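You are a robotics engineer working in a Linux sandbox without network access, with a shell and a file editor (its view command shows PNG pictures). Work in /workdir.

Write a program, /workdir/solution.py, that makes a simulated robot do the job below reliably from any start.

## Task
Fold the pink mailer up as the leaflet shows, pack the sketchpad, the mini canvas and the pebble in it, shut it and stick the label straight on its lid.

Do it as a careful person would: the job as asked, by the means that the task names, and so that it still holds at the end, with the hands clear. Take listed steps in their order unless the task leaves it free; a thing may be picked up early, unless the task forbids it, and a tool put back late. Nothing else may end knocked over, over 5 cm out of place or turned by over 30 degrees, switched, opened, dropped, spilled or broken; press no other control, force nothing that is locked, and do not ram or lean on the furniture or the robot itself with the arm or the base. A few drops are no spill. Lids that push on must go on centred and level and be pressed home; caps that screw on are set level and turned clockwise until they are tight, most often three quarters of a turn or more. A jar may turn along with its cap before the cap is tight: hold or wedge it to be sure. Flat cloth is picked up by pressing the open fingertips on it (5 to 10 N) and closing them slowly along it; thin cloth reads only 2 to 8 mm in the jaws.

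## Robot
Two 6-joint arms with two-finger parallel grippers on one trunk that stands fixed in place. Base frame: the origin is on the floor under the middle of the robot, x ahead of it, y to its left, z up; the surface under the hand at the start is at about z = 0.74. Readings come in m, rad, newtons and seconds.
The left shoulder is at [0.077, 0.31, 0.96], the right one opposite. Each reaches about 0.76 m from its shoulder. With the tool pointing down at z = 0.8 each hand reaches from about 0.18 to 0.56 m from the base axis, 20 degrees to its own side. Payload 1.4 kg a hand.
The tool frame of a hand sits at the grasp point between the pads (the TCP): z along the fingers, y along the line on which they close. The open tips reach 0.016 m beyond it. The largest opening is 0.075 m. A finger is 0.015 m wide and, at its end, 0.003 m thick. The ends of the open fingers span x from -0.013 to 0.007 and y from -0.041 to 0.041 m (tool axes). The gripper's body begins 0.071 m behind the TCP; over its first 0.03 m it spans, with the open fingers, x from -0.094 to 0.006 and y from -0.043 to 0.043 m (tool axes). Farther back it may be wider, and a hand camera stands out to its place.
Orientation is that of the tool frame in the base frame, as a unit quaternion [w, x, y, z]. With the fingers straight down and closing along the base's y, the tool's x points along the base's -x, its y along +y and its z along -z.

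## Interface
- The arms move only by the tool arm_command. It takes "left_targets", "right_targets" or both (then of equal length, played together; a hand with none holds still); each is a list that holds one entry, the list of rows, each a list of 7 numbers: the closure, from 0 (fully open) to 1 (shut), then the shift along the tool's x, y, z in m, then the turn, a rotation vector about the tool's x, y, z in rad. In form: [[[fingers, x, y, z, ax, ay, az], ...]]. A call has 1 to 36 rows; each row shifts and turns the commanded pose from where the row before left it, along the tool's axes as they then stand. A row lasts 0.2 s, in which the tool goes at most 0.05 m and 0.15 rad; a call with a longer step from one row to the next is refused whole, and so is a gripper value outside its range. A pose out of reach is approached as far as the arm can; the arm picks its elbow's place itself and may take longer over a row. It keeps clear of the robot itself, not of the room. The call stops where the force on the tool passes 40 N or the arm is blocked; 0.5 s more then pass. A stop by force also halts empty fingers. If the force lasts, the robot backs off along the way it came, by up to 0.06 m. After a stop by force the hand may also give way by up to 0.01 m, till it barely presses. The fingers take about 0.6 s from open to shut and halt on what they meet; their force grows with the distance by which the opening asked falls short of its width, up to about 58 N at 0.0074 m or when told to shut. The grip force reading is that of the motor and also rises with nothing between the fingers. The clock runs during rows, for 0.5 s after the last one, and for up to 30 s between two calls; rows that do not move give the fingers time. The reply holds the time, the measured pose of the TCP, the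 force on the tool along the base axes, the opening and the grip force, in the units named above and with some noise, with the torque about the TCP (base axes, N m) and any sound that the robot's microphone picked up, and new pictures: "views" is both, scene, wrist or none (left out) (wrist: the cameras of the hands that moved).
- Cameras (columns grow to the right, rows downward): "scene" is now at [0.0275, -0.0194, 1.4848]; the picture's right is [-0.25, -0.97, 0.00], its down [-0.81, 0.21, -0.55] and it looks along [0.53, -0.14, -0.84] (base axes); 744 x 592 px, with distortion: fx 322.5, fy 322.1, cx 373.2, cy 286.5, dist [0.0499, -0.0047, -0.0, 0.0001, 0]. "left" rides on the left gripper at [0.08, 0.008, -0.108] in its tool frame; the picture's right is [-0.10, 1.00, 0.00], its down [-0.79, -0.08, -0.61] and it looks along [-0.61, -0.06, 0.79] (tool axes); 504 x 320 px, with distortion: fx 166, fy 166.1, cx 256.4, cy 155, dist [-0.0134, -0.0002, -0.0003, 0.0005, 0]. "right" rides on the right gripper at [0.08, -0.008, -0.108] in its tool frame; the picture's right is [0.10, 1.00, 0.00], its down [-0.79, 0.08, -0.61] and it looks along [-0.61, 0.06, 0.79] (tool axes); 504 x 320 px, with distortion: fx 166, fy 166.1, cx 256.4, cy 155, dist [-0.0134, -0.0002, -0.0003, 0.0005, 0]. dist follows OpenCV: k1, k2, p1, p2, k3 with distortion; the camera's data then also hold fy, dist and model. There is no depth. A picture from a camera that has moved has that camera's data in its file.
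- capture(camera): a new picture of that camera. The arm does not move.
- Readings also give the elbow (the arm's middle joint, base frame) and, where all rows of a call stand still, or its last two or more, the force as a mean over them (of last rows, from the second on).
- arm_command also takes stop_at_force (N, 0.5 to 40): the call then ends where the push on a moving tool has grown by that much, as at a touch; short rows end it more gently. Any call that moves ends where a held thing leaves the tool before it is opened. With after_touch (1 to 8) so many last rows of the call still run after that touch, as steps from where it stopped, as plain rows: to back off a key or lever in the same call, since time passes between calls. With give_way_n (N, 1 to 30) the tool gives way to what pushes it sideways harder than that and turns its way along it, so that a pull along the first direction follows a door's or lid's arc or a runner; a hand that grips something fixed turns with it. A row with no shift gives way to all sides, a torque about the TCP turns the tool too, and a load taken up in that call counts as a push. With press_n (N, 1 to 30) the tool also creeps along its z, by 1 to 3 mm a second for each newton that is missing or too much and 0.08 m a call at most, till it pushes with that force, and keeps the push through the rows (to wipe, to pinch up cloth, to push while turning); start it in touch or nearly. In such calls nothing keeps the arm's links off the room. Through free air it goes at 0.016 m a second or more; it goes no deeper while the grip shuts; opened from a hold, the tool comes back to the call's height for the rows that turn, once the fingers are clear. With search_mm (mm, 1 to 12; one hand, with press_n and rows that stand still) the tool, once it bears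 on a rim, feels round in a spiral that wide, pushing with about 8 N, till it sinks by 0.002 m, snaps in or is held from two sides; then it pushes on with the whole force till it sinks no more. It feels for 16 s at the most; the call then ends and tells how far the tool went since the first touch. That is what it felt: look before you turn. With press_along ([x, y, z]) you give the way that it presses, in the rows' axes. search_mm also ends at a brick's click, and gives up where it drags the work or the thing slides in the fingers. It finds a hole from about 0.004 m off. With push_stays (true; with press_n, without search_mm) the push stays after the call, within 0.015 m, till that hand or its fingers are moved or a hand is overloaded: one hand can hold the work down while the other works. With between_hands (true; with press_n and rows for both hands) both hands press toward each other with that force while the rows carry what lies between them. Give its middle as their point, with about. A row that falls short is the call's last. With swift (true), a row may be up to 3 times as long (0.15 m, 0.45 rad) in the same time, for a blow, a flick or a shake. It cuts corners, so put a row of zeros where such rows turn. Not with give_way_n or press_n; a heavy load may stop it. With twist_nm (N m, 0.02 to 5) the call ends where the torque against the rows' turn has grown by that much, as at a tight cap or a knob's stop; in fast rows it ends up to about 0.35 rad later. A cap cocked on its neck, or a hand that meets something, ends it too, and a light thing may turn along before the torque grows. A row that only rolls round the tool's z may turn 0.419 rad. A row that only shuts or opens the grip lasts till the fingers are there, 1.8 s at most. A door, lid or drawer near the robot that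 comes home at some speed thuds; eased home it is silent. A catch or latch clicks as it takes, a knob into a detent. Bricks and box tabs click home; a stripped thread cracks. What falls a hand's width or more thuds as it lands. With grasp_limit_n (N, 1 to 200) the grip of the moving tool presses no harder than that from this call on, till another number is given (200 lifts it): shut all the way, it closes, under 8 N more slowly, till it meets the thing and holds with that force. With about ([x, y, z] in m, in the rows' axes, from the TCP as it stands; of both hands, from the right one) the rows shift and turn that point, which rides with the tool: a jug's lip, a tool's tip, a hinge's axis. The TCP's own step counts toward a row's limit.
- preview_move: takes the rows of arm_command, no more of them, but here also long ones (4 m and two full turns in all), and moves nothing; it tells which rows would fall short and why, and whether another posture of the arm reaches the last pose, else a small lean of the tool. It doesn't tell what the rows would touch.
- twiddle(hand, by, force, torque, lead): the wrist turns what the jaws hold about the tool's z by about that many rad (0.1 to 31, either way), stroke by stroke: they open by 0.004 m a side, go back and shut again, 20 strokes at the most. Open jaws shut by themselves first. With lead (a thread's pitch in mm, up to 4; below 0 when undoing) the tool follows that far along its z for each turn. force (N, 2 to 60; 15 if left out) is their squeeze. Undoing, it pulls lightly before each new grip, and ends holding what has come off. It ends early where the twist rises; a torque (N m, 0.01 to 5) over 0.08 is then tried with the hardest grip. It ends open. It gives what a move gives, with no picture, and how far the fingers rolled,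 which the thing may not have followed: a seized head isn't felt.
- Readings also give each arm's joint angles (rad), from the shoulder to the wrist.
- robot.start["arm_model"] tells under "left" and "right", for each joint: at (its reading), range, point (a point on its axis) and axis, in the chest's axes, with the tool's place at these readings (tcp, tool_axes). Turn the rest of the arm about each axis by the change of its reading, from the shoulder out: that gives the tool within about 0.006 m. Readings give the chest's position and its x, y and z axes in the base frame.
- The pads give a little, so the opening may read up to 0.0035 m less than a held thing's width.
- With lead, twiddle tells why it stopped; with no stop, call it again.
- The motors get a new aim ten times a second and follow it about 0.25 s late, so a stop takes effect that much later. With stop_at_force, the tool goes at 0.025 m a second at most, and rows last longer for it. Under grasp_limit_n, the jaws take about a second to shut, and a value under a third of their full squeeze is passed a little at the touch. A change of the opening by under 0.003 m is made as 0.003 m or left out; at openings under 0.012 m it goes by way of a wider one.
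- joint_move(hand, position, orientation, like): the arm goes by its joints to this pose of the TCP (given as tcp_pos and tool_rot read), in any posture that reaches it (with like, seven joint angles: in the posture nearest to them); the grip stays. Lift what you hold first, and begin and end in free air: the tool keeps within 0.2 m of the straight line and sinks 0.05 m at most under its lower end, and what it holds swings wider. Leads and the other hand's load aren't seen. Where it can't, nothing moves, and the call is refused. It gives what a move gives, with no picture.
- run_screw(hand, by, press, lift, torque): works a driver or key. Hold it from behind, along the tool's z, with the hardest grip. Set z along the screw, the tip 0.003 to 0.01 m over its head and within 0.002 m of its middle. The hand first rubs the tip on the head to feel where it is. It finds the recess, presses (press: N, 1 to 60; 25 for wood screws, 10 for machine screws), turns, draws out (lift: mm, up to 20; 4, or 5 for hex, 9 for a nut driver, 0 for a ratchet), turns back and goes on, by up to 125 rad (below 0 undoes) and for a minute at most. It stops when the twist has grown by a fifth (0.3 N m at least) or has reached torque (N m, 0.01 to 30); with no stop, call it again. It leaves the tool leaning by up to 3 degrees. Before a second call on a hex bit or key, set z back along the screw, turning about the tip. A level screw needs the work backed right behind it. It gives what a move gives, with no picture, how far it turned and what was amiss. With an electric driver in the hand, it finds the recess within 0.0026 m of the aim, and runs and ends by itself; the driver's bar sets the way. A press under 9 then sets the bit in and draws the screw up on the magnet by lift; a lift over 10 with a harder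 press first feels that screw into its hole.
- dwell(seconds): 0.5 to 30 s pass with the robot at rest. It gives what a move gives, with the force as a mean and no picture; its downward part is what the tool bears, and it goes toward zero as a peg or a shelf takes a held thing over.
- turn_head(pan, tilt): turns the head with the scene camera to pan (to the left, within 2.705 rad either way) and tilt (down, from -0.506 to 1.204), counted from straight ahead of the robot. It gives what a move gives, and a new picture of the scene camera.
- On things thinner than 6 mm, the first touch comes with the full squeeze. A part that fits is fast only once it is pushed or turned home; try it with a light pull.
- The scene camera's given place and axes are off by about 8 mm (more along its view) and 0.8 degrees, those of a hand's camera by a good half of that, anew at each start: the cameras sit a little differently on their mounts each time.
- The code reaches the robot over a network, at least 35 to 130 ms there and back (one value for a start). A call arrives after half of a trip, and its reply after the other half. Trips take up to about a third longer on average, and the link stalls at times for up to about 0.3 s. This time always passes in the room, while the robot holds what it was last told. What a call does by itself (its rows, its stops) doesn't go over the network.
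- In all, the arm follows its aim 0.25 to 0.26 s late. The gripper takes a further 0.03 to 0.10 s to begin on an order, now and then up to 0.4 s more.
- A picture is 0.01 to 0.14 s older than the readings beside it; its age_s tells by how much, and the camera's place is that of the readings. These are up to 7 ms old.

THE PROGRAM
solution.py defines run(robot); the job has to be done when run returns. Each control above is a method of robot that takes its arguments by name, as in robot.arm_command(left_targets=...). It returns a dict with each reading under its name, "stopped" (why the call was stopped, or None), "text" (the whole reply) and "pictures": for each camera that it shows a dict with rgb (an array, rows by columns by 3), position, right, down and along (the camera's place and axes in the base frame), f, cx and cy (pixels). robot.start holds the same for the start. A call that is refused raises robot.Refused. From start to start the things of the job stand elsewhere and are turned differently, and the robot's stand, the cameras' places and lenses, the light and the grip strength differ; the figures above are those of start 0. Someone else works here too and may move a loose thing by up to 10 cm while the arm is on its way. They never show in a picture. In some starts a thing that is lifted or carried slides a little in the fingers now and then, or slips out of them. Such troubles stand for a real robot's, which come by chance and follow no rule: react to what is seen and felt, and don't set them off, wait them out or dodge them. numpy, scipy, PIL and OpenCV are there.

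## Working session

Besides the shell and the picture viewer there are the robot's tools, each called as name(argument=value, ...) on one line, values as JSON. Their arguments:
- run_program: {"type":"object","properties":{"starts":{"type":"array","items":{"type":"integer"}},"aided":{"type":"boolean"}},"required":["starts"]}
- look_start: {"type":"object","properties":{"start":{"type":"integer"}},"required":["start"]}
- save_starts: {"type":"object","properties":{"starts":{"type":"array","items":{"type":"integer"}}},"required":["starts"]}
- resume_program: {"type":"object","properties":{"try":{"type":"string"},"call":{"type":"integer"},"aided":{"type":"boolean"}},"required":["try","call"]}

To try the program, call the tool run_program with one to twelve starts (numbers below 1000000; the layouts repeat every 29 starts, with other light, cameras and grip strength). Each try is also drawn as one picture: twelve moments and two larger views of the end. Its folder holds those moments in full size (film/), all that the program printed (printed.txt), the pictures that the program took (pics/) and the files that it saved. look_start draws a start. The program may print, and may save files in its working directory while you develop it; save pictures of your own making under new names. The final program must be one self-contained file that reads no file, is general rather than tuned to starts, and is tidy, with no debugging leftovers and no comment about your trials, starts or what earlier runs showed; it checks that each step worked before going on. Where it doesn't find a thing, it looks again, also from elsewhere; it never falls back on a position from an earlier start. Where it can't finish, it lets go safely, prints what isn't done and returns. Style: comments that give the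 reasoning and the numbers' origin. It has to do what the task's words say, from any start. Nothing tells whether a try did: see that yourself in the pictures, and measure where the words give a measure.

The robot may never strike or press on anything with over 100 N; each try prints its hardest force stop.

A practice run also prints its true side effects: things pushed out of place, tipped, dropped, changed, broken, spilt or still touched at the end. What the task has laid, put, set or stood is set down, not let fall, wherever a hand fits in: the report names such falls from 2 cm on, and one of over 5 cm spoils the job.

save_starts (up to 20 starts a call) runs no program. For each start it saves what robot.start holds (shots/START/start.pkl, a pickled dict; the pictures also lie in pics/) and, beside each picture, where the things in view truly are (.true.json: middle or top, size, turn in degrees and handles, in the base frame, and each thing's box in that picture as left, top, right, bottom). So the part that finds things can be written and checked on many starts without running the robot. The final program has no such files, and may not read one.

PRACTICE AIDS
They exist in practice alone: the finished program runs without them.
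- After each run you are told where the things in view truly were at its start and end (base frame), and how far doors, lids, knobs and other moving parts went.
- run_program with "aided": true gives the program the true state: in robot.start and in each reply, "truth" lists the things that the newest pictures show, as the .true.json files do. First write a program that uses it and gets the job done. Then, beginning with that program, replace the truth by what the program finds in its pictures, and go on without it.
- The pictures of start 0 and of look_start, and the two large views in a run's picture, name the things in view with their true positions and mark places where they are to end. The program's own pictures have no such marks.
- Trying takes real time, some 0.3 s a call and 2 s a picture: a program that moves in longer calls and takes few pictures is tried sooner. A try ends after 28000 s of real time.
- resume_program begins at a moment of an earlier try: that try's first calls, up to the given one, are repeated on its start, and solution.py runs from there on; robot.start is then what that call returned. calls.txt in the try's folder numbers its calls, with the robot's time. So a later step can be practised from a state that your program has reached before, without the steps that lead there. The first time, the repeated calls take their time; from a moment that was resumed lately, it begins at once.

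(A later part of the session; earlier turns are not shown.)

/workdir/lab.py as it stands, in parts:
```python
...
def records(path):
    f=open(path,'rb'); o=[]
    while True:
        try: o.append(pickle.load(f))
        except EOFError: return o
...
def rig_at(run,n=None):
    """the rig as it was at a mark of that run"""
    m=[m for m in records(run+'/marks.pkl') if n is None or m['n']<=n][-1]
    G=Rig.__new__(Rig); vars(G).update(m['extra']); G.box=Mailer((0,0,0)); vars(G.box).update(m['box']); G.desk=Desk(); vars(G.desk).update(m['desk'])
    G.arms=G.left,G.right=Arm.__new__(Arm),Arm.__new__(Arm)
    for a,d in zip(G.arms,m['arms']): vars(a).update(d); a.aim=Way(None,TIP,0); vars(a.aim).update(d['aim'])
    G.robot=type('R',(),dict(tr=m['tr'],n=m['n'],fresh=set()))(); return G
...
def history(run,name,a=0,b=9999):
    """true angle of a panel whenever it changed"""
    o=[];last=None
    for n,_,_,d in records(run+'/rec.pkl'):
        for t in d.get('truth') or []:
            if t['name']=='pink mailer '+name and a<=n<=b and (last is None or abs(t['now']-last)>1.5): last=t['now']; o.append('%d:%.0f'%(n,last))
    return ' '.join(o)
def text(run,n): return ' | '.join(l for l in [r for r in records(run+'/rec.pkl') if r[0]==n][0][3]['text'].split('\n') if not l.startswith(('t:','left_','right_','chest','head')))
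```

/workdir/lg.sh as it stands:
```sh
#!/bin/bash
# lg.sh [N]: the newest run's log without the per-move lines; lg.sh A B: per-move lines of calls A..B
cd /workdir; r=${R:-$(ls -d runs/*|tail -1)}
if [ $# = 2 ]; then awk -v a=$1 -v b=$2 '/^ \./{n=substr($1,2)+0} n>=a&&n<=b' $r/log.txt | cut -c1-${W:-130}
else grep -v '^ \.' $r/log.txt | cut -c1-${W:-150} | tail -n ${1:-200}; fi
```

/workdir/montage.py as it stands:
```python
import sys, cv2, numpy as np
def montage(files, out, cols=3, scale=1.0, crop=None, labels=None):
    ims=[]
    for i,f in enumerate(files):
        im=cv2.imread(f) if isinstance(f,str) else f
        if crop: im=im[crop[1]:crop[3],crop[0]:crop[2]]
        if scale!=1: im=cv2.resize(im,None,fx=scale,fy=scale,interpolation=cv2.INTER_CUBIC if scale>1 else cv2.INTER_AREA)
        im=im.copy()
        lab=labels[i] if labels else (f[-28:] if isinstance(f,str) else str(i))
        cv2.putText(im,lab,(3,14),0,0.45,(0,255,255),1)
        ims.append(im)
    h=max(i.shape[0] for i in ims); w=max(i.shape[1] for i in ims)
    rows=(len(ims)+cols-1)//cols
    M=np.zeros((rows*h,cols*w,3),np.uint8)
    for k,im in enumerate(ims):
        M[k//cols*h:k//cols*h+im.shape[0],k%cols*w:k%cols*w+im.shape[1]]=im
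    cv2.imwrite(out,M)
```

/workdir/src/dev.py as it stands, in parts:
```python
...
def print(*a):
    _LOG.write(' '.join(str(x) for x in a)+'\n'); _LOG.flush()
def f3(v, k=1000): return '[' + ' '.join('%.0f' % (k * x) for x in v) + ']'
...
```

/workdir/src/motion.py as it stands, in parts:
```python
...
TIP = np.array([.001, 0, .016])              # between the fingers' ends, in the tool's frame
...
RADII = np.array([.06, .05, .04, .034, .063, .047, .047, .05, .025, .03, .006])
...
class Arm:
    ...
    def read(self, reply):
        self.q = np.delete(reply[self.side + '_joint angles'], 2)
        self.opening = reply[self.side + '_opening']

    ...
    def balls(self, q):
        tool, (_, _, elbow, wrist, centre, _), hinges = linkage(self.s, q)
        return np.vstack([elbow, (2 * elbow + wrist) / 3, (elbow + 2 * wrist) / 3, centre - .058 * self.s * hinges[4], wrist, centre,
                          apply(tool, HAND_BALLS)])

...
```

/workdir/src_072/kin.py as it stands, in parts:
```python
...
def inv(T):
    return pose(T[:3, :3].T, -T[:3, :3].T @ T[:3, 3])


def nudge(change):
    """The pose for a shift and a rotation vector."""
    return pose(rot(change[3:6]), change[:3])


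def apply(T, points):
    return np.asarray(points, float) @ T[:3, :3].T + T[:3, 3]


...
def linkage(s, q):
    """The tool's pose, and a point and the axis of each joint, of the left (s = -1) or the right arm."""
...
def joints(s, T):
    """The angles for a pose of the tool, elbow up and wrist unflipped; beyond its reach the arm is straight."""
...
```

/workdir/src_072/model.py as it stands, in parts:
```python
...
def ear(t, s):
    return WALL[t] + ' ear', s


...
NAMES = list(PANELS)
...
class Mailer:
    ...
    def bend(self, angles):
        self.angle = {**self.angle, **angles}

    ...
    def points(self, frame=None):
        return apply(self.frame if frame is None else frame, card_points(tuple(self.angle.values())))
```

```bash
cd /workdir; for s in 7 5; do echo "--- $s"; grep -v '^ \.' runs/073_start$s/log.txt | awk '/== raising the front|== locking/{p=1} p' | cut -c1-135 | head -64; done
```

```text
--- 7
== raising the front wall | call 109 t 278 real 348 [432 -149 -75]
> bring_there (0.385 -0.17 -62) ease 0.78 the table's edge 
> drag R 1 -1 -8 (0.385 -0.17 -62) ease 0.87 the table's edge 
look112 r  332/23 dm[-2 -0 -0] d[-3 -1 -0] h[-1 0 -0]0.0 front=1(1) Rfe=87(88)
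look117 r  328/35 dm[-1 -2 -0] d[0 -0 -0] h[-0 -0 -0]0.2 front=-0(0) Rfe=87(88)
> raise_wall R 1 -1 -35 25 0 ease 0.64 a joint ends 
look119 r  311/28 dm[-2 -1 -0] d[-1 1 0] h[0 -0 -0]0.1 front=0(0) Rfe=87(88)
stroke front=60 dm[2 2 0] 
look125 r  290/33 dm[-0 -2 -0] d[0 0 0] h[-0 0 -0]0.1 front=24(24) Rfe=87(88)
stroke front=83 dm[-1 1 0] 
look131 r  337/30 dm[-1 -0 0] d[-1 1 0] h[-0 -0 0]0.0 front=40(40) Rfe=87(88)
== locking the left side | call 131 t 318 real 395 [387 -167 -62]
> bring_there (0.4 -0.12 -130) ease 0.41 the table's edge 
> drag R 1 1 -8 (0.4 -0.12 -130) ease 0.99 the table's edge 
look133 r  222/24 dm[-1 0 0] d[-0 1 0] h[-0 -0 0]0.0 back=-1(-0) Rbe=88(89)
look138 r  219/25 dm[-2 0 0] d[-2 1 1] h[0 0 0]0.2 back=-1(0) Rbe=88(89)
> hold_base L -0.015 -0.025 (-12 -27) 
> raise_wall R 1 1 25 -34 1 ease 0.26 the other arm 
look143 r  219/22 dm[-2 0 0] d[-0 0 0] h[0 -0 -0]0.1 back=-2(-0) Rbe=88(89)
stroke back=58 dm[2 -0 -0] 
look149 r  151/34 dm[-3 -1 -0] d[-1 -1 -0] h[-0 0 0]0.0 back=18(19) Rbe=88(90)
stroke back=77 dm[3 1 0] 
look154 r  141/38 dm[-3 -1 -0] d[-0 0 -0] h[0 0 -0]0.1 back=30(31) Rbe=88(89)
stroke back=87 dm[5 1 -1] 
> hold_ear L -1 -33 
look161 l  181/61 dm[-2 -0 0] d[3 1 -1] h[1 -0 0]0.3 front=40 back=86 lid=2 Lbe=88(89) Lo=26
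> capture R 1 6 ease 0.63 the other arm 
look166 r  195/33 dm[0 4 -0] d[-0 -5 2] h[-0 1 1]0.4 front=38(39) back=89(92) Rfe=87(88) Rbe=88
one Rfe=93 dm[1 -4 0] 
> roll_side L -1 -25 44 ease 0.46 the other arm 
look172 l  166/52 dm[-3 0 0] d[-2 -3 0] h[0 1 -0]0.2 front=93(92) back=87 Lo=26(26) Lt=47(48) Li=14(14)
shut Li=63 Lo=89 Lt=98 Rfe=93 dm[3 -1 -0] 
look180 l  190/40 dm[0 2 1] d[3 3 1] h[0 0 1]0.2 Lo=50(49) Lt=61(56) Li=26(34)
> roll_side L -1 -25 44 ease 0.51 the other arm 
look182 l  179/40 dm[-1 1 0] d[-1 -1 -0] h[-0 -1 0]0.1 front=92(91) back=85 Lo=50(49) Lt=61(56) Li=26(34)
shut Li=110 Lo=90 Lt=70 Rfe=93 dm[2 -3 -0] 
ROUTE right 187 -8 mm 3
look192 l  265/22 dm[-0 0 0] d[1 -4 -0] h[0 -0 0]0.1 front=90(90) back=86(86)
== locking the right side | call 192 t 457 real 595 [405 -129 -128]
> hold_there -25 (0.42 -0.15 -90) ease 0.95 the other arm 
look194 l  208/19 dm[-2 -1 0] d[-2 -1 -0] h[-0 1 -1]0.1 lid=-1(-0) Lw=-0(-1)
> hook_flap R 1 -16 
look200 r  269/32 dm[-1 -1 -1] d[3 1 -0] h[1 -1 0]0.2 Ro=1 Ri=19(20)
look202 r  227/15 dm[1 -2 -0] d[1 -1 0] h[0 0 -0]0.1 Ro=41 Ri=19(22)
> crease_top R 1 -30 32 
look204 r  219/34 dm[1 -3 -0] d[0 -1 0] h[0 0 -0]0.0 Ro=42 Ri=22(22)
bend Li=94 Ro=9 Rt=89 dm[-2 2 0] 
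look211 r  239/25 dm[0 -2 0] d[-2 0 -0] h[0 0 0]0.1 Ro=24 Rt=47(47) Ri=16(16)
> roll_side R 1 -22 44 
look213 r  222/34 dm[-1 -0 -1] d[-1 2 0] h[-0 0 -0]0.1 front=90(90) back=87 Ro=24(24) Rt=47(47) Ri=15(16)
shut Ri=60 Ro=90 Rt=99 dm[2 2 2] 
look221 r  176/33 dm[0 -0 -1] d[2 1 1] h[0 0 0]0.0 Ro=50 Rt=61(56) Ri=25(33)
== locking the right side | call 221 t 516 real 691 [424 -148 -90]
> hold_there -25 (0.424 -0.148 -90.1) 
> roll_side R 1 -22 44 
look224 r  190/34 dm[1 -2 -0] d[1 -1 -0] h[0 0 -0]0.1 front=90(90) back=87 Ro=50(50) Rt=61(56) Ri=26(33)
shut Ri=62 Ro=90 Rt=99 dm[-0 3 1] 
look231 r  177/30 dm[0 -0 -1] d[0 0 0] h[0 0 0]0.1 Ro=49 Rt=46(58) Ri=49(35)
== locking the right side | call 231 t 533 real 727 [425 -149 -90]
> hold_there -25 (0.425 -0.149 -89.8) 
> roll_side R 1 -22 44 
look234 r  203/29 dm[0 -1 -1] d[-0 -1 -0] h[0 -0 0]0.1 front=90(90) back=87 Ro=51(51) Rt=45(58) Ri=48(35)
shut Ri=61 Ro=90 Rt=99 dm[-0 3 1] 
look241 r  182/26 dm[0 -1 -1] d[-0 0 0] h[-0 -0 -0]0.1 Ro=51 Rt=62(58) Ri=27(35)
--- 5
== raising the front wall | call 130 t 313 real 373 [424 -153 -86]
> bring_there (0.424 -0.153 -85.6) ease 0.75 the strokes are too short 
> raise_wall R 1 -1 -20 25 0 ease 0.75 the strokes are too short 
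look133 r  334/25 dm[-3 0 0] d[-3 -2 -0] h[-1 1 -0]0.1 front=1(0) Rfe=88(88)
stroke front=45 dm[3 -2 -0] 
look139 r  241/35 dm[-1 -0 -0] d[1 -3 -0] h[0 0 0]0.0 front=14(14) Rfe=88(89)
stroke front=59 dm[1 -3 0] 
look144 r  277/35 dm[-1 -0 -0] d[0 -3 -0] h[-0 0 -0]0.0 front=24(23) Rfe=88(89)
stroke front=68 dm[0 -3 0] 
look149 r  277/33 dm[-1 -0 -1] d[-1 -3 -0] h[-0 0 -0]0.0 front=29(29) Rfe=88(89)
stroke front=74 dm[0 -1 1] 
look155 r  340/24 dm[-1 0 -1] d[-1 -1 -0] h[-0 0 0]0.1 front=33(33) Rfe=88(89)
== locking the left side | call 155 t 355 real 418 [420 -164 -87]
> bring_there (0.4 -0.09 -130) ease 0.92 other things 
> drag R 1 1 -8 (0.4 -0.09 -130) 
look157 r  207/24 dm[-0 -1 -1] d[1 -1 0] h[0 0 0]0.0 back=-2(-0) Rbe=88(90)
look162 r  210/18 dm[-0 2 0] d[0 0 0] h[0 -0 0]0.1 back=-2(0) Rbe=88(90)
> hold_base L -0.015 -0.025 (-12 -27) 
> raise_wall R 1 1 25 -42 1 ease 0.37 the strokes are too short 
look167 r  202/30 dm[-1 2 0] d[-0 0 -0] h[0 -0 -0]0.0 back=-2(-0) Rbe=88(90)
stroke back=66 dm[1 -2 -0] 
look173 r  120/57 dm[-1 1 0] d[0 -1 -0] h[-0 0 0]0.0 back=23(25) Rbe=88(90)
stroke back=91 dm[1 -1 -0] 
> hold_ear L -1 -33 
look180 l  199/50 dm[1 -1 0] d[2 -1 -0] h[1 0 0]0.2 front=33 back=89(91) lid=3 Lbe=87(89) Lo=23
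> capture R 1 3 
look185 r  176/29 dm[-1 3 0] d[4 0 -2] h[1 2 0]0.5 front=32(33) back=89(92) Rfe=87(88) Rbe=85
one Lbe=92 Li=11 Lt=54 Rfe=94 dm[2 -3 1] 
> roll_side L -1 -25 36 ease 0.84 out of reach 
look191 l  199/39 dm[1 1 0] d[6 -2 -1] h[0 0 0]0.3 front=93(92) back=89 Lo=23(22) Lt=50(54) Li=17(11) Rfe=87(94)
shut Li=63 Lo=89 Lt=98 Rfe=93 dm[-1 -1 -0] 
look199 l  173/35 dm[1 1 0] d[-0 -0 0] h[0 -1 1]0.2 Lo=49(49) Lt=60(55) Li=26(34)
> roll_side L -1 -31 44 
look201 l  151/51 dm[1 2 0] d[0 1 -0] h[0 0 -0]0.1 front=91(91) back=89 Lo=49(48) Lt=60(55) Li=26(34)
shut Li=68 Lo=89 Lt=95 dm[-1 -2 -0] 
look208 l  160/37 dm[1 -1 0] d[1 -1 -0] h[1 -0 0]0.1 Lo=49(50) Lt=45(55) Li=49(38)
> roll_side L -1 -31 44 ease 0.95 out of reach 
look210 l  149/40 dm[-0 -1 1] d[-1 0 1] h[1 1 1]0.4 front=93(91) back=89 Lo=51(50) Lt=44(55) Li=47(38)
shut Li=81 Lo=89 Lt=85 dm[0 -0 -1] 
look217 l BAD 115/62 dm[-0 -1 -0] d[2 -2 -2] h[-0 0 -0]0.8 Lo=49(50) Lt=55(56) Li=58(46)
locking the left side: the mailer is not as it was thought to be
== looking round | call 217 t 486 real 622 [411 -96 -132]
look223 s  326/24 dm[-3 0 0] d[-1 -1 0] h[1 -1 2]0.1 base=1 front=52 back=42 Lfe=87 Lbe=88 Lo=50 Lt=48 Li=51 Lw=-0 Rfe=87(87) Rbe=86(82
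> overview R 0.359 -0.216 -20 
look225 r  234/30 dm[-2 2 0] d[1 1 0] h[0 -3 0]0.1 
look226 r  245/28 dm[-2 1 0] d[0 -0 -0] h[-0 -0 0]0.0 base=1 front=51(53) back=44(46) Lfe=87 Lbe=88 Lo=51 Lt=44 Li=47 Lw=-1 Rfe=87(87) 
== locking the left side | call 226 t 509 real 650 [410 -95 -132]
> bring_there (0.41 -0.0949 -132) 
> hold_base L -0.015 -0.025 (-12 -27) 
> raise_wall R 1 1 18 -42 1 
look231 r  174/42 dm[-1 3 0] d[1 1 0] h[-0 -0 -1]0.2 back=44(46) Lt=44(55) Rbe=82(82)
stroke Rbe=90 back=91 dm[3 -2 -0] 
> hold_ear L -1 -33 
look239 l  110/54 dm[0 4 0] d[3 2 0] h[-1 1 -2]0.2 front=51 back=89 lid=1 Lbe=88 Lo=56(50) Lt=45(55) Rbe=82(90)
locking the left side: the ear is not in the jaws
== looking round | call 240 t 552 real 723 [414 -92 -132]
look246 s  308/41 dm[-3 1 0] d[-1 3 0] h[1 0 0]0.1 base=-0 front=50 back=43 Lfe=86 Lbe=89 Lo=56 Lt=45 Li=48 Lw=-2 Rfe=87(87) Rbe=82(86)
> overview R 0.369 -0.217 -20 
look248 r  255/20 dm[-2 0 0] d[0 -0 0] h[0 -3 1]0.3 
look249 r  252/20 dm[-3 -0 0] d[-0 -0 -0] h[-0 -0 0]0.1 base=-0 front=50(51) back=43(44) Lfe=86 Lbe=89 Lo=56 Lt=45 Li=48 Lw=-3 Rfe=88(8
== locking the left side | call 249 t 574 real 759 [419 -98 -136]
> bring_there (0.4 -0.12 -121) ease 1.00 the mailer 
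> drag R 1 1 -8 (0.4 -0.12 -121) 
look251 r  183/41 dm[-2 1 0] d[0 2 -0] h[-1 -0 -0]0.1 back=44(44) Rbe=85(86)
```

```bash
cd /workdir && for s in 7 5 8 9 13 16; do echo "--- $s"; grep -B1 -A3 '^shut' runs/073_start$s/log.txt | grep -v '^--' | cut -c1-100 | awk 'NR%5==1||NR%5==2||NR%5==3' | paste - - - | sed 's/ \+/ /g; s/\[-\?[0-9]* -\?[0-9]* -\?[0-9]*\] F/F/g'| cut -c1-220; done
```

```text
--- 7
 .174 l [-87 -17 35] e [6 -2 8] F [-2 -2 3] g18.4/56 	shut Li=63 Lo=89 Lt=98 Rfe=93 dm[3 -1 -0] 	 .176 l [-84 -20 29] e [6 -5 3] F [-1 -1 16] g19.2/15 
 .183 l [-90 -17 32] e [2 -2 5] F [1 -0 1] g8.6/56 	shut Li=110 Lo=90 Lt=70 Rfe=93 dm[2 -3 -0] 	 .185 l [-88 -20 26] e [2 -5 -0] F [-0 0 18] g9.1/16 heard: click, click
 .215 r [85 -17 35] e [-7 -2 8] F [3 -3 7] g18.2/52 	shut Ri=60 Ro=90 Rt=99 dm[2 2 2] 	 .217 r [84 -21 32] e [-6 -6 6] F [0 -2 26] g19.0/15 
 .225 r [85 -19 32] e [-8 -4 5] F [3 -2 4] g19.2/56 	shut Ri=62 Ro=90 Rt=99 dm[-0 3 1] 	 .227 r [83 -21 30] e [-7 -6 4] F [0 -2 24] g19.8/15 
 .235 r [85 -19 33] e [-8 -4 6] F [2 -3 6] g18.8/50 	shut Ri=61 Ro=90 Rt=99 dm[-0 3 1] 	 .237 r [83 -23 30] e [-6 -8 4] F [1 -2 25] g19.4/15 
 .245 r [84 -19 32] e [-9 -4 5] F [3 -2 4] g19.2/56 	shut Ri=61 Ro=90 Rt=99 dm[-0 4 1] 	 .247 r [82 -22 30] e [-7 -7 4] F [1 -3 24] g19.9/15 
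 .255 r [84 -20 31] e [-9 -5 4] F [2 -3 4] g20.1/55 	shut Ri=62 Ro=90 Rt=99 dm[-0 4 1] 	 .257 r [81 -22 28] e [-8 -7 2] F [-0 -1 22] g20.7/14 
 .265 r [84 -20 30] e [-8 -5 3] F [3 -2 5] g19.9/55 	shut Ri=62 Ro=90 Rt=99 dm[-0 3 1] 	 .267 r [82 -22 28] e [-8 -7 2] F [1 -1 22] g20.5/14 
--- 5
 .193 l [-87 -17 37] e [5 -2 10] F [-1 -2 5] g17.9/51 	shut Li=63 Lo=89 Lt=98 Rfe=93 dm[-1 -1 -0] 	 .195 l [-86 -19 32] e [4 -4 6] F [1 -3 21] g19.5/13 
 .202 l [-87 -18 31] e [6 -3 4] F [-2 -2 4] g19.1/54 	shut Li=68 Lo=89 Lt=95 dm[-1 -2 -0] 	 .204 l [-85 -20 28] e [5 -5 2] F [-0 -3 19] g19.9/15 
 .211 l [-91 -16 34] e [2 -1 7] F [-1 -2 6] g16.0/54 	shut Li=81 Lo=89 Lt=85 dm[0 -0 -1] 	 .213 l [-89 -19 29] e [0 -4 3] F [-0 -4 19] g16.8/16 
--- 8
 .199 l [-88 -17 35] e [5 -2 8] F [-3 -2 4] g19.2/53 stops so far: 1, the hardest at 40 N	shut Li=60 Lo=90 Lt=99 Rfe=93 dm[4 1 1] 	 .201 l [-84 -20 31] e [5 -5 5] F [-0 -2 19] g20.0/15 stops so far: 1, the hardest at 40 
--- 9
--- 13
 .188 l [-87 -16 34] e [5 -1 7] F [-2 -1 4] g18.2/48 	shut Li=77 Lo=90 Lt=87 Rfe=95 dm[3 4 -0] 	 .190 l [-84 -19 28] e [6 -4 2] F [-0 -1 15] g18.6/15 
 .197 l [-94 -19 29] e [-1 -4 2] F [-2 -3 1] g8.4/57 	shut Li=111 Lo=90 Lt=70 Rbe=92 Rfe=96 dm[3 3 -0] 	 .199 l [-90 -21 24] e [-0 -6 -2] F [-0 -0 14] g9.1/15 
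 .206 l [-92 -17 25] e [1 -2 -2] F [-1 -3 1] g8.6/56 	shut Lt=75 Rfe=96 dm[2 1 0] 	 .208 l [-88 -19 21] e [1 -4 -5] F [1 1 13] g9.1/15 
--- 16
 .193 l [-89 -18 33] e [4 -3 6] F [-3 -3 5] g19.8/52 	shut Li=63 Lo=89 Lt=98 Rfe=96 dm[2 0 0] 	 .195 l [-85 -21 29] e [5 -6 3] F [-0 -2 16] g20.5/15 
```

```bash
cd /workdir && for s in 8 9 13 16; do echo "--- $s"; grep -v '^ \.' runs/073_start$s/log.txt | grep -v '^look.*[0-9]/[0-9]* dm\[-\?[0-4] -\?[0-4] \|^stroke\|^flat' | awk '/== locking|^[a-z ]*:/{p=1} p' | cut -c1-135 | head -40; done
```

```text
--- 8
creasing the blank: stopped in row 6 (right hand): the force on the tool passed its limit at 40 N (the readings are from after the stop
== looking round | call 33 t 88 real 116 [440 -137 -110]
look37 s  451/6 dm[-1 6 1] d[-2 -1 -0] h[-0 -0 0]0.0 Rbe=-1(0)
> overview R 0.388 -0.251 -20 
look39 r  373/26 dm[0 5 1] d[1 -1 0] h[0 0 0]0.1 
look40 r  375/26 dm[0 5 1] d[0 -0 0] h[0 -0 0]0.0 Rbe=-1(0)
== creasing the blank | call 40 t 102 real 138 [439 -132 -110]
> raise_ear R 1 1 -32 
== creasing the blank | call 56 t 145 real 207 [439 -138 -110]
> raise_ear R -1 -1 0 
== creasing the blank | call 72 t 189 real 259 [437 -139 -109]
> raise_ear R -1 1 -24 ease 0.75 out of reach 
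== creasing the blank | call 88 t 232 real 300 [436 -144 -108]
> bring_there (0.41 -0.22 -90) 
> drag R 1 1 -8 (0.41 -0.22 -90) 
> raise_ear R 1 -1 0 
== raising the left flap | call 111 t 284 real 359 [408 -214 -89]
> bring_there (0.42 -0.15 -85) 
> drag R 1 1 -8 (0.42 -0.15 -85) 
> hold_base R 0.04 0 (15 0) 
> hook_flap L -1 0 
== creasing the left flap | call 126 t 314 real 389 [422 -159 -85]
> bring_there (0.422 -0.159 -84.6) ease 0.99 out of reach 
> crease_top L -1 -30 32 ease 0.99 out of reach 
bend Li=14 Lo=8 Lt=99 dm[1 -3 1] 
== raising the front wall | call 136 t 335 real 413 [424 -161 -84]
> bring_there (0.424 -0.161 -84.5) ease 0.74 the strokes are too short 
> raise_wall R 1 -1 -20 25 0 ease 0.74 the strokes are too short 
== locking the left side | call 161 t 376 real 458 [417 -167 -84]
> bring_there (0.4 -0.12 -130) ease 0.91 the table's edge 
> drag R 1 1 -8 (0.4 -0.12 -130) ease 1.00 the table's edge 
> hold_base L -0.015 -0.025 (-12 -27) 
> raise_wall R 1 1 25 -42 1 ease 0.37 the strokes are too short 
> hold_ear L -1 -33 
> capture R 1 3 ease 0.98 the mailer 
one Lbe=91 Rfe=94 dm[1 -3 1] 
> roll_side L -1 -25 44 ease 0.94 the other arm 
shut Li=60 Lo=90 Lt=99 Rfe=93 dm[4 1 1] 
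locking the left side: the mailer is not as it was thought to be
== looking round | call 205 t 474 real 618 [394 -129 -131]
--- 9
creasing the blank: stopped in row 13 (right hand): the force on the tool passed its limit at 40 N (the readings are from after the sto
== looking round | call 25 t 63 real 83 [470 -220 -130]
> overview R 0.445 -0.321 -20 
== creasing the blank | call 32 t 81 real 103 [496 -201 -123]
> raise_ear R -1 -1 0 
look34 r  312/19 dm[4 6 0] d[2 6 -0] h[-1 -1 1]0.6 Lfe=1(0)
look51 r  292/20 dm[3 6 0] d[-20 -17 -2] h[-0 0 1]0.2 Lfe=88(85)
== creasing the blank | call 51 t 134 real 194 [479 -211 -125]
> raise_ear R 1 1 -24 ease 0.89 the push is too weak 
== creasing the blank | call 61 t 161 real 231 [483 -219 -127]
> bring_there (0.41 -0.22 -90) 
> drag R 1 1 -8 (0.41 -0.22 -90) 
look68 r  210/28 dm[5 -1 -0] d[2 -4 -0] h[-0 0 0]0.0 back=-0(0) Rbe=83(83)
> lift_flap R -1 0 
== creasing the blank | call 76 t 186 real 256 [412 -225 -89]
> raise_ear R 1 -1 8 
== creasing the blank | call 89 t 219 real 290 [406 -225 -89]
> raise_ear R -1 1 0 
look91 r  228/21 dm[4 5 -0] d[4 5 0] h[0 -0 0]0.1 Lbe=1(0)
look102 r  230/35 dm[6 3 0] d[-9 -4 -1] h[-0 0 1]0.1 Lbe=86(87)
== raising the left flap | call 102 t 255 real 327 [402 -224 -89]
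> bring_there (0.402 -0.224 -89) 
> hold_base R 0.04 0 (15 0) 
> hook_flap L -1 -8 
== creasing the left flap | call 110 t 280 real 352 [400 -227 -88]
> bring_there (0.42 -0.15 -90) 
> drag R 1 1 -8 (0.42 -0.15 -90) 
> crease_top L -1 -22 32 
bend Li=25 Lo=12 Lt=85 dm[-2 -5 1] 
look128 l  289/34 dm[5 2 0] d[-1 -2 -0] h[-0 -0 0]0.1 Lo=25(26) Lt=47(44) Li=15(16)
== raising the front wall | call 128 t 316 real 388 [420 -157 -90]
> bring_there (0.425 -0.17 -71) 
> drag R 1 1 -8 (0.425 -0.17 -71) 
look136 r  229/27 dm[6 -0 -1] d[4 -4 -0] h[-0 0 1]0.1 back=-1(-0) Rbe=83(83)
> raise_wall R 1 -1 -35 25 0 
== locking the left side | call 150 t 356 real 429 [422 -173 -71]
> bring_there (0.38 -0.12 -121) ease 0.48 the table's edge 
> drag R 1 1 -8 (0.38 -0.12 -121) ease 0.59 the table's edge 
> hold_base L -0.015 -0.025 (-12 -27) ease 0.77 the trunk 
> raise_wall R 1 1 32 -28 1 ease 0.26 the trunk 
--- 13
== locking the left side | call 150 t 358 real 445 [463 -232 -124]
> bring_there (0.38 -0.21 -130) ease 0.32 the table's edge 
> drag R 1 1 -8 (0.38 -0.21 -130) ease 0.44 the table's edge 
> hold_base L -0.015 -0.025 (-12 -27) 
> raise_wall R 1 1 25 -42 1 ease 0.31 the other arm 
> hold_ear L -1 -38 
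> capture R 1 3 ease 0.35 the mailer 
one Rfe=95 dm[-2 0 0] 
> roll_side L -1 -25 36 ease 0.41 the mailer 
shut Li=77 Lo=90 Lt=87 Rfe=95 dm[3 4 -0] 
> roll_side L -1 -25 44 ease 0.42 the other arm 
shut Li=111 Lo=90 Lt=70 Rbe=92 Rfe=96 dm[3 3 -0] 
> roll_side L -1 -25 44 ease 0.44 the other arm 
shut Lt=75 Rfe=96 dm[2 1 0] 
locking the left side: the left side has not clicked
== looking round | call 212 t 496 real 660 [387 -213 -130]
> overview R 0.336 -0.333 -20 
== locking the left side | call 221 t 518 real 683 [386 -212 -130]
> bring_there (0.4 -0.15 -110) ease 0.90 the table's edge 
> drag R 1 -1 -8 (0.4 -0.15 -110) ease 0.92 the table's edge 
look228 r BAD 21/113 dm[-22 52 30] d[-6 -15 -12] h[0 0 0]0.1 front=83(83) Rfe=87(90)
locking the left side: the mailer is not as it was thought to be
== looking round | call 228 t 532 real 706 [399 -153 -110]
> overview R 0.369 -0.327 -20 
== locking the left side | call 235 t 544 real 723 [419 -207 -140]
> bring_there (0.4 -0.15 -101) ease 1.00 out of reach 
> drag R -1 1 -8 (0.4 -0.15 -101) 
locking the left side: the mailer is not as it was thought to be
== looking round | call 237 t 552 real 732 [419 -207 -140]
--- 16
== locking the left side | call 155 t 356 real 444 [363 -199 -54]
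> bring_there (0.38 -0.18 -139) ease 0.37 the card meets things 
> drag R -1 1 -8 (0.38 -0.18 -139) 
> hold_base L -0.015 -0.025 (-12 -27) 
> raise_wall R 1 1 25 -42 1 ease 0.39 the strokes are too short 
> hold_ear L -1 -38 
> capture R 1 3 ease 0.56 the trunk 
one Rfe=96 dm[-1 -4 1] 
> roll_side L -1 -31 44 ease 0.60 other things 
shut Li=63 Lo=89 Lt=98 Rfe=96 dm[2 0 0] 
locking the left side: the mailer is not as it was thought to be
== looking round | call 199 t 466 real 618 [377 -185 -136]
> overview R 0.33 -0.305 -20 
== locking the left side | call 208 t 487 real 642 [381 -183 -135]
> bring_there (0.381 -0.183 -135) ease 0.58 the other arm 
> hold_base L -0.015 -0.025 (-12 -27) 
> raise_wall R 1 1 18 -42 1 ease 0.80 the trunk 
> hold_ear L -1 -33 
locking the left side: the mailer is not as it was thought to be
== looking round | call 221 t 534 real 714 [381 -185 -135]
look227 s BAD 46/181 dm[77 -85 57] d[-1 4 -0] h[0 0 -0]0.0 base=0 front=42(50) back=40(44) Lfe=89 Lbe=90 Lo=48 Lt=56 Li=59 Lw=0 Rfe=86(
look228 s BAD 57/171 dm[67 -70 77] d[8 -7 -1] h[-0 0 0]0.0 base=0 front=42(50) back=40(44) Lfe=89 Lbe=90 Lo=48 Lt=56 Li=59 Lw=0 Rfe=86(
look229 s BAD 49/90 dm[72 -95 137] d[-12 6 6] h[0 0 0]0.0 base=0 front=42(50) back=40(44) Lfe=89 Lbe=90 Lo=48 Lt=56 Li=59 Lw=0 Rfe=86(8
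look230 s BAD 71/210 dm[97 -105 169] d[-18 5 2] h[-0 -0 -0]0.0 base=0 front=42(50) back=40(44) Lfe=89 Lbe=90 Lo=48 Lt=56 Li=59 Lw=0 Rfe
looking round: the mailer is not to be seen
== looking round | call 230 t 565 real 767 [475 -320 37]
```

```bash
cd /workdir && R=runs/073_start8 W=150 ./lg.sh 26 34; echo; R=runs/073_start9 W=150 ./lg.sh 17 26; echo;  R=runs/073_start9 W=150 ./lg.sh 24 | head -24
```

```text
 .26 l [-164 -6 7] e [-3 -6 -1] [-1 1 1] F [-1 -3 16] g54.5/14 
 .27 l [-154 -3 11] e [0 -3 -5] [-1 0 -0] F [0 1 -2] g75.0/0 
 .28 l [-156 3 85] e [-2 3 3] [0 -0 0] F [0 1 -1] g75.0/0 
look29 l  246/39 dm[6 -3 1] d[4 3 0] h[-1 -0 -1]0.0 Li=21(21)
== creasing the blank | call 29 t 75 real 102 [444 -142 -110]
> raise_ear R 1 1 -32 
 .30 l [-521 -416 230] e [-0 -0 -0] [0 0 -0] F [0 1 -0] g75.0/0 
 .31 r [82 82 80] e [1 -3 -2] [-0 -0 0] F [-0 -0 1] g75.0/0 
look32 r  213/29 dm[2 2 1] d[-3 4 -0] h[-1 -0 0]0.1 Rbe=-1(0)
 .33 r [116 83 5] e [0 0 0] [0 0 0] F [-1 -2 2] g75.0/0 stops so far: 1, the hardest at 40 N stopped in row 6 (right hand): the force on the tool pass
creasing the blank: stopped in row 6 (right hand): the force on the tool passed its limit at 40 N (the readings are from after the stop); the commande
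== looking round | call 33 t 88 real 116 [440 -137 -110]
 .34 r [120 56 47] e [1 -1 -1] [-0 0 -0] F [-1 1 -0] g75.0/0 stops so far: 1, the hardest at 40 N

 .17 r [160 -3 -1] e [0 -3 -6] [-1 1 -1] F [3 1 10] g53.8/10 
 .18 r [154 -3 10] e [0 -3 -1] [-0 -0 0] F [0 0 -1] g74.6/0 
 .19 r [154 -1 77] e [-0 -1 -1] [-0 0 0] F [-0 0 0] g74.6/0 
look20 r  242/24 dm[1 -3 -0] d[0 -2 -1] h[0 0 1]0.1 Ri=17(19)
== creasing the blank | call 20 t 52 real 69 [469 -223 -130]
> raise_ear R 1 1 -24 ease 0.87 a joint ends 
 .21 r [80 86 82] e [-1 1 0] [-0 0 -0] F [0 1 -0] g74.6/0 
look22 r  205/30 dm[2 0 0] d[1 4 0] h[-0 -0 -0]0.3 Rbe=-1(0)
 .23 r [110 75 -3] e [6 -10 -8] [-2 -1 0] F [-1 3 10] g54.8/4 
 .24 r [96 74 -1] e [9 -11 -7] [-3 -2 -0] F [-1 2 11] g45.9/6 
 .25 r [94 87 29] e [0 0 0] [0 0 0] F [2 -1 0] g41.9/0 stops so far: 1, the hardest at 40 N stopped in row 13 (right hand): the force on the tool pass
creasing the blank: stopped in row 13 (right hand): the force on the tool passed its limit at 40 N (the readings are from after the stop); the command
== looking round | call 25 t 63 real 83 [470 -220 -130]
 .26 r [-0 107 33] e [-57 42 -22] [12 18 -0] F [4 -0 2] g61.7/0 stops so far: 1, the hardest at 40 N

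look185 r  193/28 dm[2 2 0] d[3 -10 7] h[0 0 1]0.9 front=39(39) back=89(90) Rfe=87(87) Rbe=83
one Lbe=81 Lo=20 Rfe=81 dm[-0 -3 1] 
locking the left side: the finger has slipped off the front ear
== looking round | call 187 t 446 real 562 [379 -138 -116]
look193 s  478/18 dm[3 -1 -0] d[-1 1 -1] h[-0 0 1]0.0 base=-1 front=41(40) back=39 Lfe=85 Lbe=83 Lo=27 Lt=44 Li=12 Lw=0 Rfe=83(80) Rbe=83(83) Ro=0(0) 
> overview R 0.339 -0.264 -20 
look195 r  281/45 dm[2 -0 -0] d[-1 1 -0] h[-1 -1 1]0.5 
look196 r  296/30 dm[2 -0 -0] d[-1 -0 0] h[0 1 -0]0.1 base=1 front=40(40) back=42(43) Lfe=85 Lbe=83 Lo=27 Lt=45 Li=13 Lw=0 Rfe=80(80) Rbe=83(83) Ro=-1
== locking the left side | call 196 t 468 real 593 [388 -143 -109]
> bring_there (0.4 -0.15 -130) ease 0.76 the table's edge 
> drag R 1 1 -8 (0.4 -0.15 -130) ease 0.89 the table's edge 
look198 r  195/49 dm[3 -0 -0] d[1 0 -0] h[-1 -1 -1]0.4 back=42(43) Rbe=83(83)
look203 r  186/55 dm[3 -1 -1] d[-1 -0 -0] h[0 0 0]0.1 back=43(43) Rbe=83(83)
> hold_base L -0.015 -0.025 (-12 -27) 
> raise_wall R 1 1 18 -42 1 
look208 r  171/50 dm[3 -1 -1] d[0 -0 -0] h[-0 -0 -2]0.1 back=43(43) Rbe=83(83)
stroke Lbe=88 Rbe=90 back=92 dm[-3 1 -0] 
> hold_ear L -1 -33 
look216 l  174/71 dm[3 1 1] d[0 2 1] h[-0 -0 0]0.1 front=41 back=92 lid=0 Lbe=83(88) Lo=28
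> capture R 1 3 
look221 r  185/30 dm[1 3 -0] d[2 -0 1] h[1 1 1]0.5 front=39 back=91(92) Rfe=80(80) Rbe=82
one Lbe=88 Rfe=70 dm[-1 -3 0] 
locking the left side: the finger has slipped off the front ear
== looking round | call 223 t 537 real 682 [405 -146 -128]
```

```bash
cd /workdir && R=runs/073_start9 W=150 ./lg.sh 178 187; R=runs/073_start9 W=150 ./lg.sh 217 223; python3 - <<E
from lab import *
for run,n in (('073_start8',33),('073_start9',25)):
    rec={r[0]:r for r in records('runs/%s/rec.pkl'%run)}
    print(text('runs/'+run,n))
    rows=np.array(rec[n][2]['right_targets'][0]); q=np.delete(rec[n-1][3]['right_joint angles'],2); T=linkage(1,q).tool; print(q)
    for r in rows[:15]:
        T=T@nudge(r[1:]); print('%.2f'%r[0],f3(apply(T,TIP)-[0,0,.74]),joints(1,T))
G=rig_at('runs/073_start9'); print(G.right.offsets,G.left.offsets)
E
```

```text
 .179 l [-93 -17 96] e [0 -2 -1] [-1 -0 0] F [-1 -0 1] g31.7/0 stops so far: 1, the hardest at 40 N
look180 l  189/59 dm[1 -0 0] d[1 -3 -2] h[1 0 0]0.1 front=40 back=83 lid=0 Lbe=85(86) Lo=29(29)
 .181 l [-89 26 43] e [1 -2 1] [-0 -0 -0] F [0 -2 -0] g2.0/51 stops so far: 1, the hardest at 40 N
 .182 l [-87 15 36] e [4 -6 0] [-1 -0 -1] F [1 2 10] g2.0/50 stops so far: 1, the hardest at 40 N
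> capture R 1 3 ease 0.98 the other arm 
 .183 r [97 -22 130] e [2 -3 2] [1 -0 -1] F [-1 -0 -1] g32.7/0 stops so far: 1, the hardest at 40 N
 .184 r [94 -98 98] e [2 -2 -1] [-0 -0 -0] F [1 -0 0] g66.3/0 stops so far: 1, the hardest at 40 N
look185 r  193/28 dm[2 2 0] d[3 -10 7] h[0 0 1]0.9 front=39(39) back=89(90) Rfe=87(87) Rbe=83
 .186 r [106 -56 61] e [15 -23 -0] [-5 -3 -0] F [1 -3 10] g66.3/1 stops so far: 1, the hardest at 40 N
one Lbe=81 Lo=20 Rfe=81 dm[-0 -3 1] 
locking the left side: the finger has slipped off the front ear
== looking round | call 187 t 446 real 562 [379 -138 -116]
 .217 l [-89 20 36] e [2 -2 -0] [0 -0 -0] F [1 -3 0] g2.0/51 stops so far: 1, the hardest at 40 N
 .218 l [-88 19 33] e [2 -2 -2] [-0 -0 -1] F [-0 2 9] g2.0/51 stops so far: 1, the hardest at 40 N
> capture R 1 3 
 .219 r [94 -20 131] e [-0 -1 3] [-0 -0 0] F [1 1 -0] g31.7/0 stops so far: 1, the hardest at 40 N
 .220 r [98 -96 97] e [3 -2 -3] [-0 -1 -0] F [0 0 0] g65.7/0 stops so far: 1, the hardest at 40 N
look221 r  185/30 dm[1 3 -0] d[2 -0 1] h[1 1 1]0.5 front=39 back=91(92) Rfe=80(80) Rbe=82
 .222 r [104 -47 61] e [12 -14 -1] [-3 -2 0] F [2 -2 9] g65.7/0 stops so far: 1, the hardest at 40 N
one Lbe=88 Rfe=70 dm[-1 -3 0] 
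locking the left side: the finger has slipped off the front ear
== looking round | call 223 t 537 real 682 [405 -146 -128]
right joints allow a turn about the tool's z of: [1.571, -2.618] | stops so far: 1, the hardest at 40 N | stopped in row 6 (right hand): the force on the tool passed its limit at 40 N (the readings are from after the stop); the commanded pose is now the measured oneTraceback (most recent call last):
  File "<stdin>", line 5, in <module>
KeyError: 'right_joint angles'
```

```bash
cd /workdir && cat > an9.py <<'E'
from lab import *
for run in sorted(glob.glob('runs/073*')):
    log=open(run+'/log.txt').read().split('\n'); rec={r[0]:r for r in records(run+'/rec.pkl')}
    for i,l in enumerate(log):
        if l.startswith('one'):
            n=int(log[i-1].split()[0][1:]); ms=[m['n'] for m in records(run+'/marks.pkl') if m['n']>=n]; G=rig_at(run,ms[0] if ms else None)
            t={x['name']:x for x in rec[n+1][3]['truth']}['pink mailer']; G.box.place=np.array([*t['centre'][:2],t['yaw']])
            G.box.bend({k:0 for k in NAMES}); G.box.bend({'front':92,'back':91,**{ear(a,b):88 for a in(1,-1) for b in(1,-1)}})
            q=np.delete(rec[n][3]['right_joint angles'],2); a=G.right; B=a.balls(q+a.offsets)+a.shift; M=inv(G.box.frame)
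            P=G.box.points(); d=cdist(B,P).min(1)-RADII
            print(run[9:],n,log[i-1].split('e')[1][:16],'yaw %d'%t['yaw'],'gaps',f3(d[1:9]),'motor',f3(apply(M,B[3])),'wrist',f3(apply(M,B[4])),'off',f3(a.offsets,57.3),f3(a.shift))
E
python3 an9.py; python3 - <<E
from lab import *
for run,n in (('073_start8',33),('073_start9',25)):
    rec={r[0]:r for r in records('runs/%s/rec.pkl'%run)}
    print(text('runs/'+run,n)[60:200])
    rows=np.array(rec[n][2]['right_targets'][0]); m=max(k for k in rec if k<n and 'right_joint angles' in rec[k][3]); q=np.delete(rec[m][3]['right_joint angles'],2); T=linkage(1,q).tool; print(q)
    for r in rows[:15]:
        T=T@nudge(r[1:]); print('%.2f'%r[0],f3(apply(T,TIP)-[0,0,.74]),joints(1,T))
E
```

```text
start13 181  [0 -0 1] [-0 0  yaw -130 gaps [217 148 6 51 27 24 18 60] motor [12 18 252] wrist [63 -23 320] off [-0 0 -0 -2 -1 -3] [-9 1 2]
start16 186  [1 -0 -1] [-0 - yaw -137 gaps [208 142 20 51 30 26 20 61] motor [2 3 252] wrist [60 -24 321] off [-0 -0 0 -2 1 1] [-8 2 1]
start5 186  [3 0 -2] [-1 -1 yaw -131 gaps [197 132 23 47 27 24 19 61] motor [-1 -1 248] wrist [58 -20 318] off [0 0 -0 1 1 2] [3 2 0]
start7 167  [3 -4 -0] [-1 - yaw -128 gaps [215 147 20 55 31 28 22 64] motor [11 4 255] wrist [70 -26 322] off [-0 0 0 -1 -1 -2] [-2 -0 2]
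start8 192  [4 -1 -2] [-0 - yaw -130 gaps [205 140 24 51 32 28 23 64] motor [1 -1 249] wrist [59 -25 319] off [0 -0 0 1 1 -0] [7 3 -1]
start8 233  [5 -6 -1] [-2 - yaw -127 gaps [216 147 13 52 31 29 24 67] motor [12 10 250] wrist [65 -26 320] off [0 0 0 1 1 -0] [7 3 -1]
start9 186  [15 -23 -0] [-5 yaw -115 gaps [216 148 18 54 39 38 35 77] motor [10 4 244] wrist [58 -31 317] off [-0 0 0 10 -3 -1] [41 -6 -11]
start9 222  [12 -14 -1] [-3 yaw -128 gaps [207 140 22 51 33 32 28 69] motor [6 -1 245] wrist [61 -26 317] off [-0 -0 0 10 -3 -1] [41 -6 -12]
618] | stops so far: 1, the hardest at 40 N | stopped in row 6 (right hand): the force on the tool passed its limit at 40 N (the readings ar
[0.09 0.37 2.03 0.21 1.78 0.39]
0.00 [476 -281 52] [0.08 0.43 2.1  0.07 1.74 0.41]
0.00 [473 -277 21] [ 0.07  0.51  2.15 -0.07  1.71  0.42]
0.00 [473 -277 14] [ 0.07  0.53  2.16 -0.1   1.71  0.42]
0.00 [473 -277 6] [ 0.07  0.55  2.16 -0.12  1.71  0.42]
0.00 [456 -280 -6] [ 0.07  0.57  2.18 -0.09  1.71  0.41]
0.00 [438 -281 -17] [ 0.07  0.58  2.19 -0.05  1.71  0.41]
0.00 [422 -282 -27] [ 0.07  0.6   2.2  -0.02  1.71  0.41]
0.00 [405 -282 -35] [0.07 0.62 2.21 0.01 1.71 0.41]
0.00 [395 -281 -40] [0.07 0.62 2.21 0.03 1.7  0.41]
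0.27 [397 -282 -37] [0.08 0.62 2.2  0.04 1.72 0.4 ]
0.27 [397 -282 -37] [0.08 0.62 2.2  0.04 1.72 0.4 ]
0.27 [397 -282 -37] [0.08 0.62 2.2  0.04 1.72 0.4 ]
142] | stops so far: 1, the hardest at 40 N | stopped in row 13 (right hand): the force on the tool passed its limit at 40 N (the readings a
[-0.14  0.48  2.18 -0.02  1.79  0.56]
1.00 [449 -367 16] [-0.11  0.51  2.14  0.04  1.83  0.56]
1.00 [451 -365 16] [-0.09  0.52  2.11  0.09  1.87  0.57]
1.00 [452 -362 16] [-0.07  0.54  2.07  0.14  1.9   0.58]
1.00 [454 -359 15] [-0.04  0.57  2.02  0.19  1.93  0.6 ]
1.00 [456 -354 13] [-0.01  0.62  1.94  0.28  1.99  0.62]
1.00 [461 -349 10] [0.03 0.68 1.85 0.37 2.05 0.65]
1.00 [474 -345 12] [0.06 0.74 1.75 0.46 2.1  0.69]
1.00 [486 -341 13] [0.08 0.8  1.63 0.54 2.16 0.73]
1.00 [497 -337 11] [0.11 0.88 1.51 0.64 2.22 0.78]
1.00 [506 -333 9] [0.13 0.97 1.37 0.76 2.27 0.84]
1.00 [514 -331 6] [0.15 1.07 1.21 0.89 2.33 0.91]
1.00 [519 -329 1] [0.17 1.18 1.02 1.05 2.38 0.98]
1.00 [523 -329 -3] [0.18 1.34 0.76 1.26 2.43 1.07]
```

```bash
cd /workdir && ls runs/073_start9/pics | tail -22 | tr '\n' ' '; python3 - <<E
from lab import *
print(history('runs/073_start9','front wall',180,230)); print(history('runs/073_start9','right front ear',180,230))
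E
ls runs/073_start9/film
```

```text
225_right.json 225_right.png 232_scene.json 232_scene.png 234_right.json 234_right.png 235_right.json 235_right.png 237_right.json 237_right.png 242_right.json 242_right.png 248_right.json 248_right.png 255_right.json 255_right.png 257_left.json 257_left.png 262_right.json 262_right.png 264_right.json 264_right.png 184:39 188:69 189:40
180:87 186:81 188:80 222:70
00_0s.png
01_19s.png
02_40s.png
03_75s.png
04_101s.png
05_130s.png
06_169s.png
07_216s.png
08_278s.png
09_370s.png
10_461s.png
11_537s.png
```

```bash
cd /workdir && ls runs/073_start9/pics | grep png | tail -24 | tr '\n' ' '; python3 - <<E
import cv2,glob,numpy as np
f=sorted(glob.glob('runs/073_start9/pics/*.png'))
a=[cv2.resize(cv2.imread(x),(756,480)) for x in (f[-2],f[-1])]
b=[cv2.resize(cv2.imread('runs/073_start9/film/11_537s.png'),(756,480)),cv2.resize(cv2.imread('runs/073_start7/look166.jpg'),(756,480))]
cv2.imwrite('m1.png',np.vstack([np.hstack(a),np.hstack(b)]))
E
```

```text
178_right.png 181_right.png 184_right.png 187_right.png 192_right.png 198_right.png 202_right.png 204_right.png 207_right.png 210_right.png 215_right.png 217_left.png 223_right.png 225_right.png 232_scene.png 234_right.png 235_right.png 237_right.png 242_right.png 248_right.png 255_right.png 257_left.png 262_right.png 264_right.png 
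```

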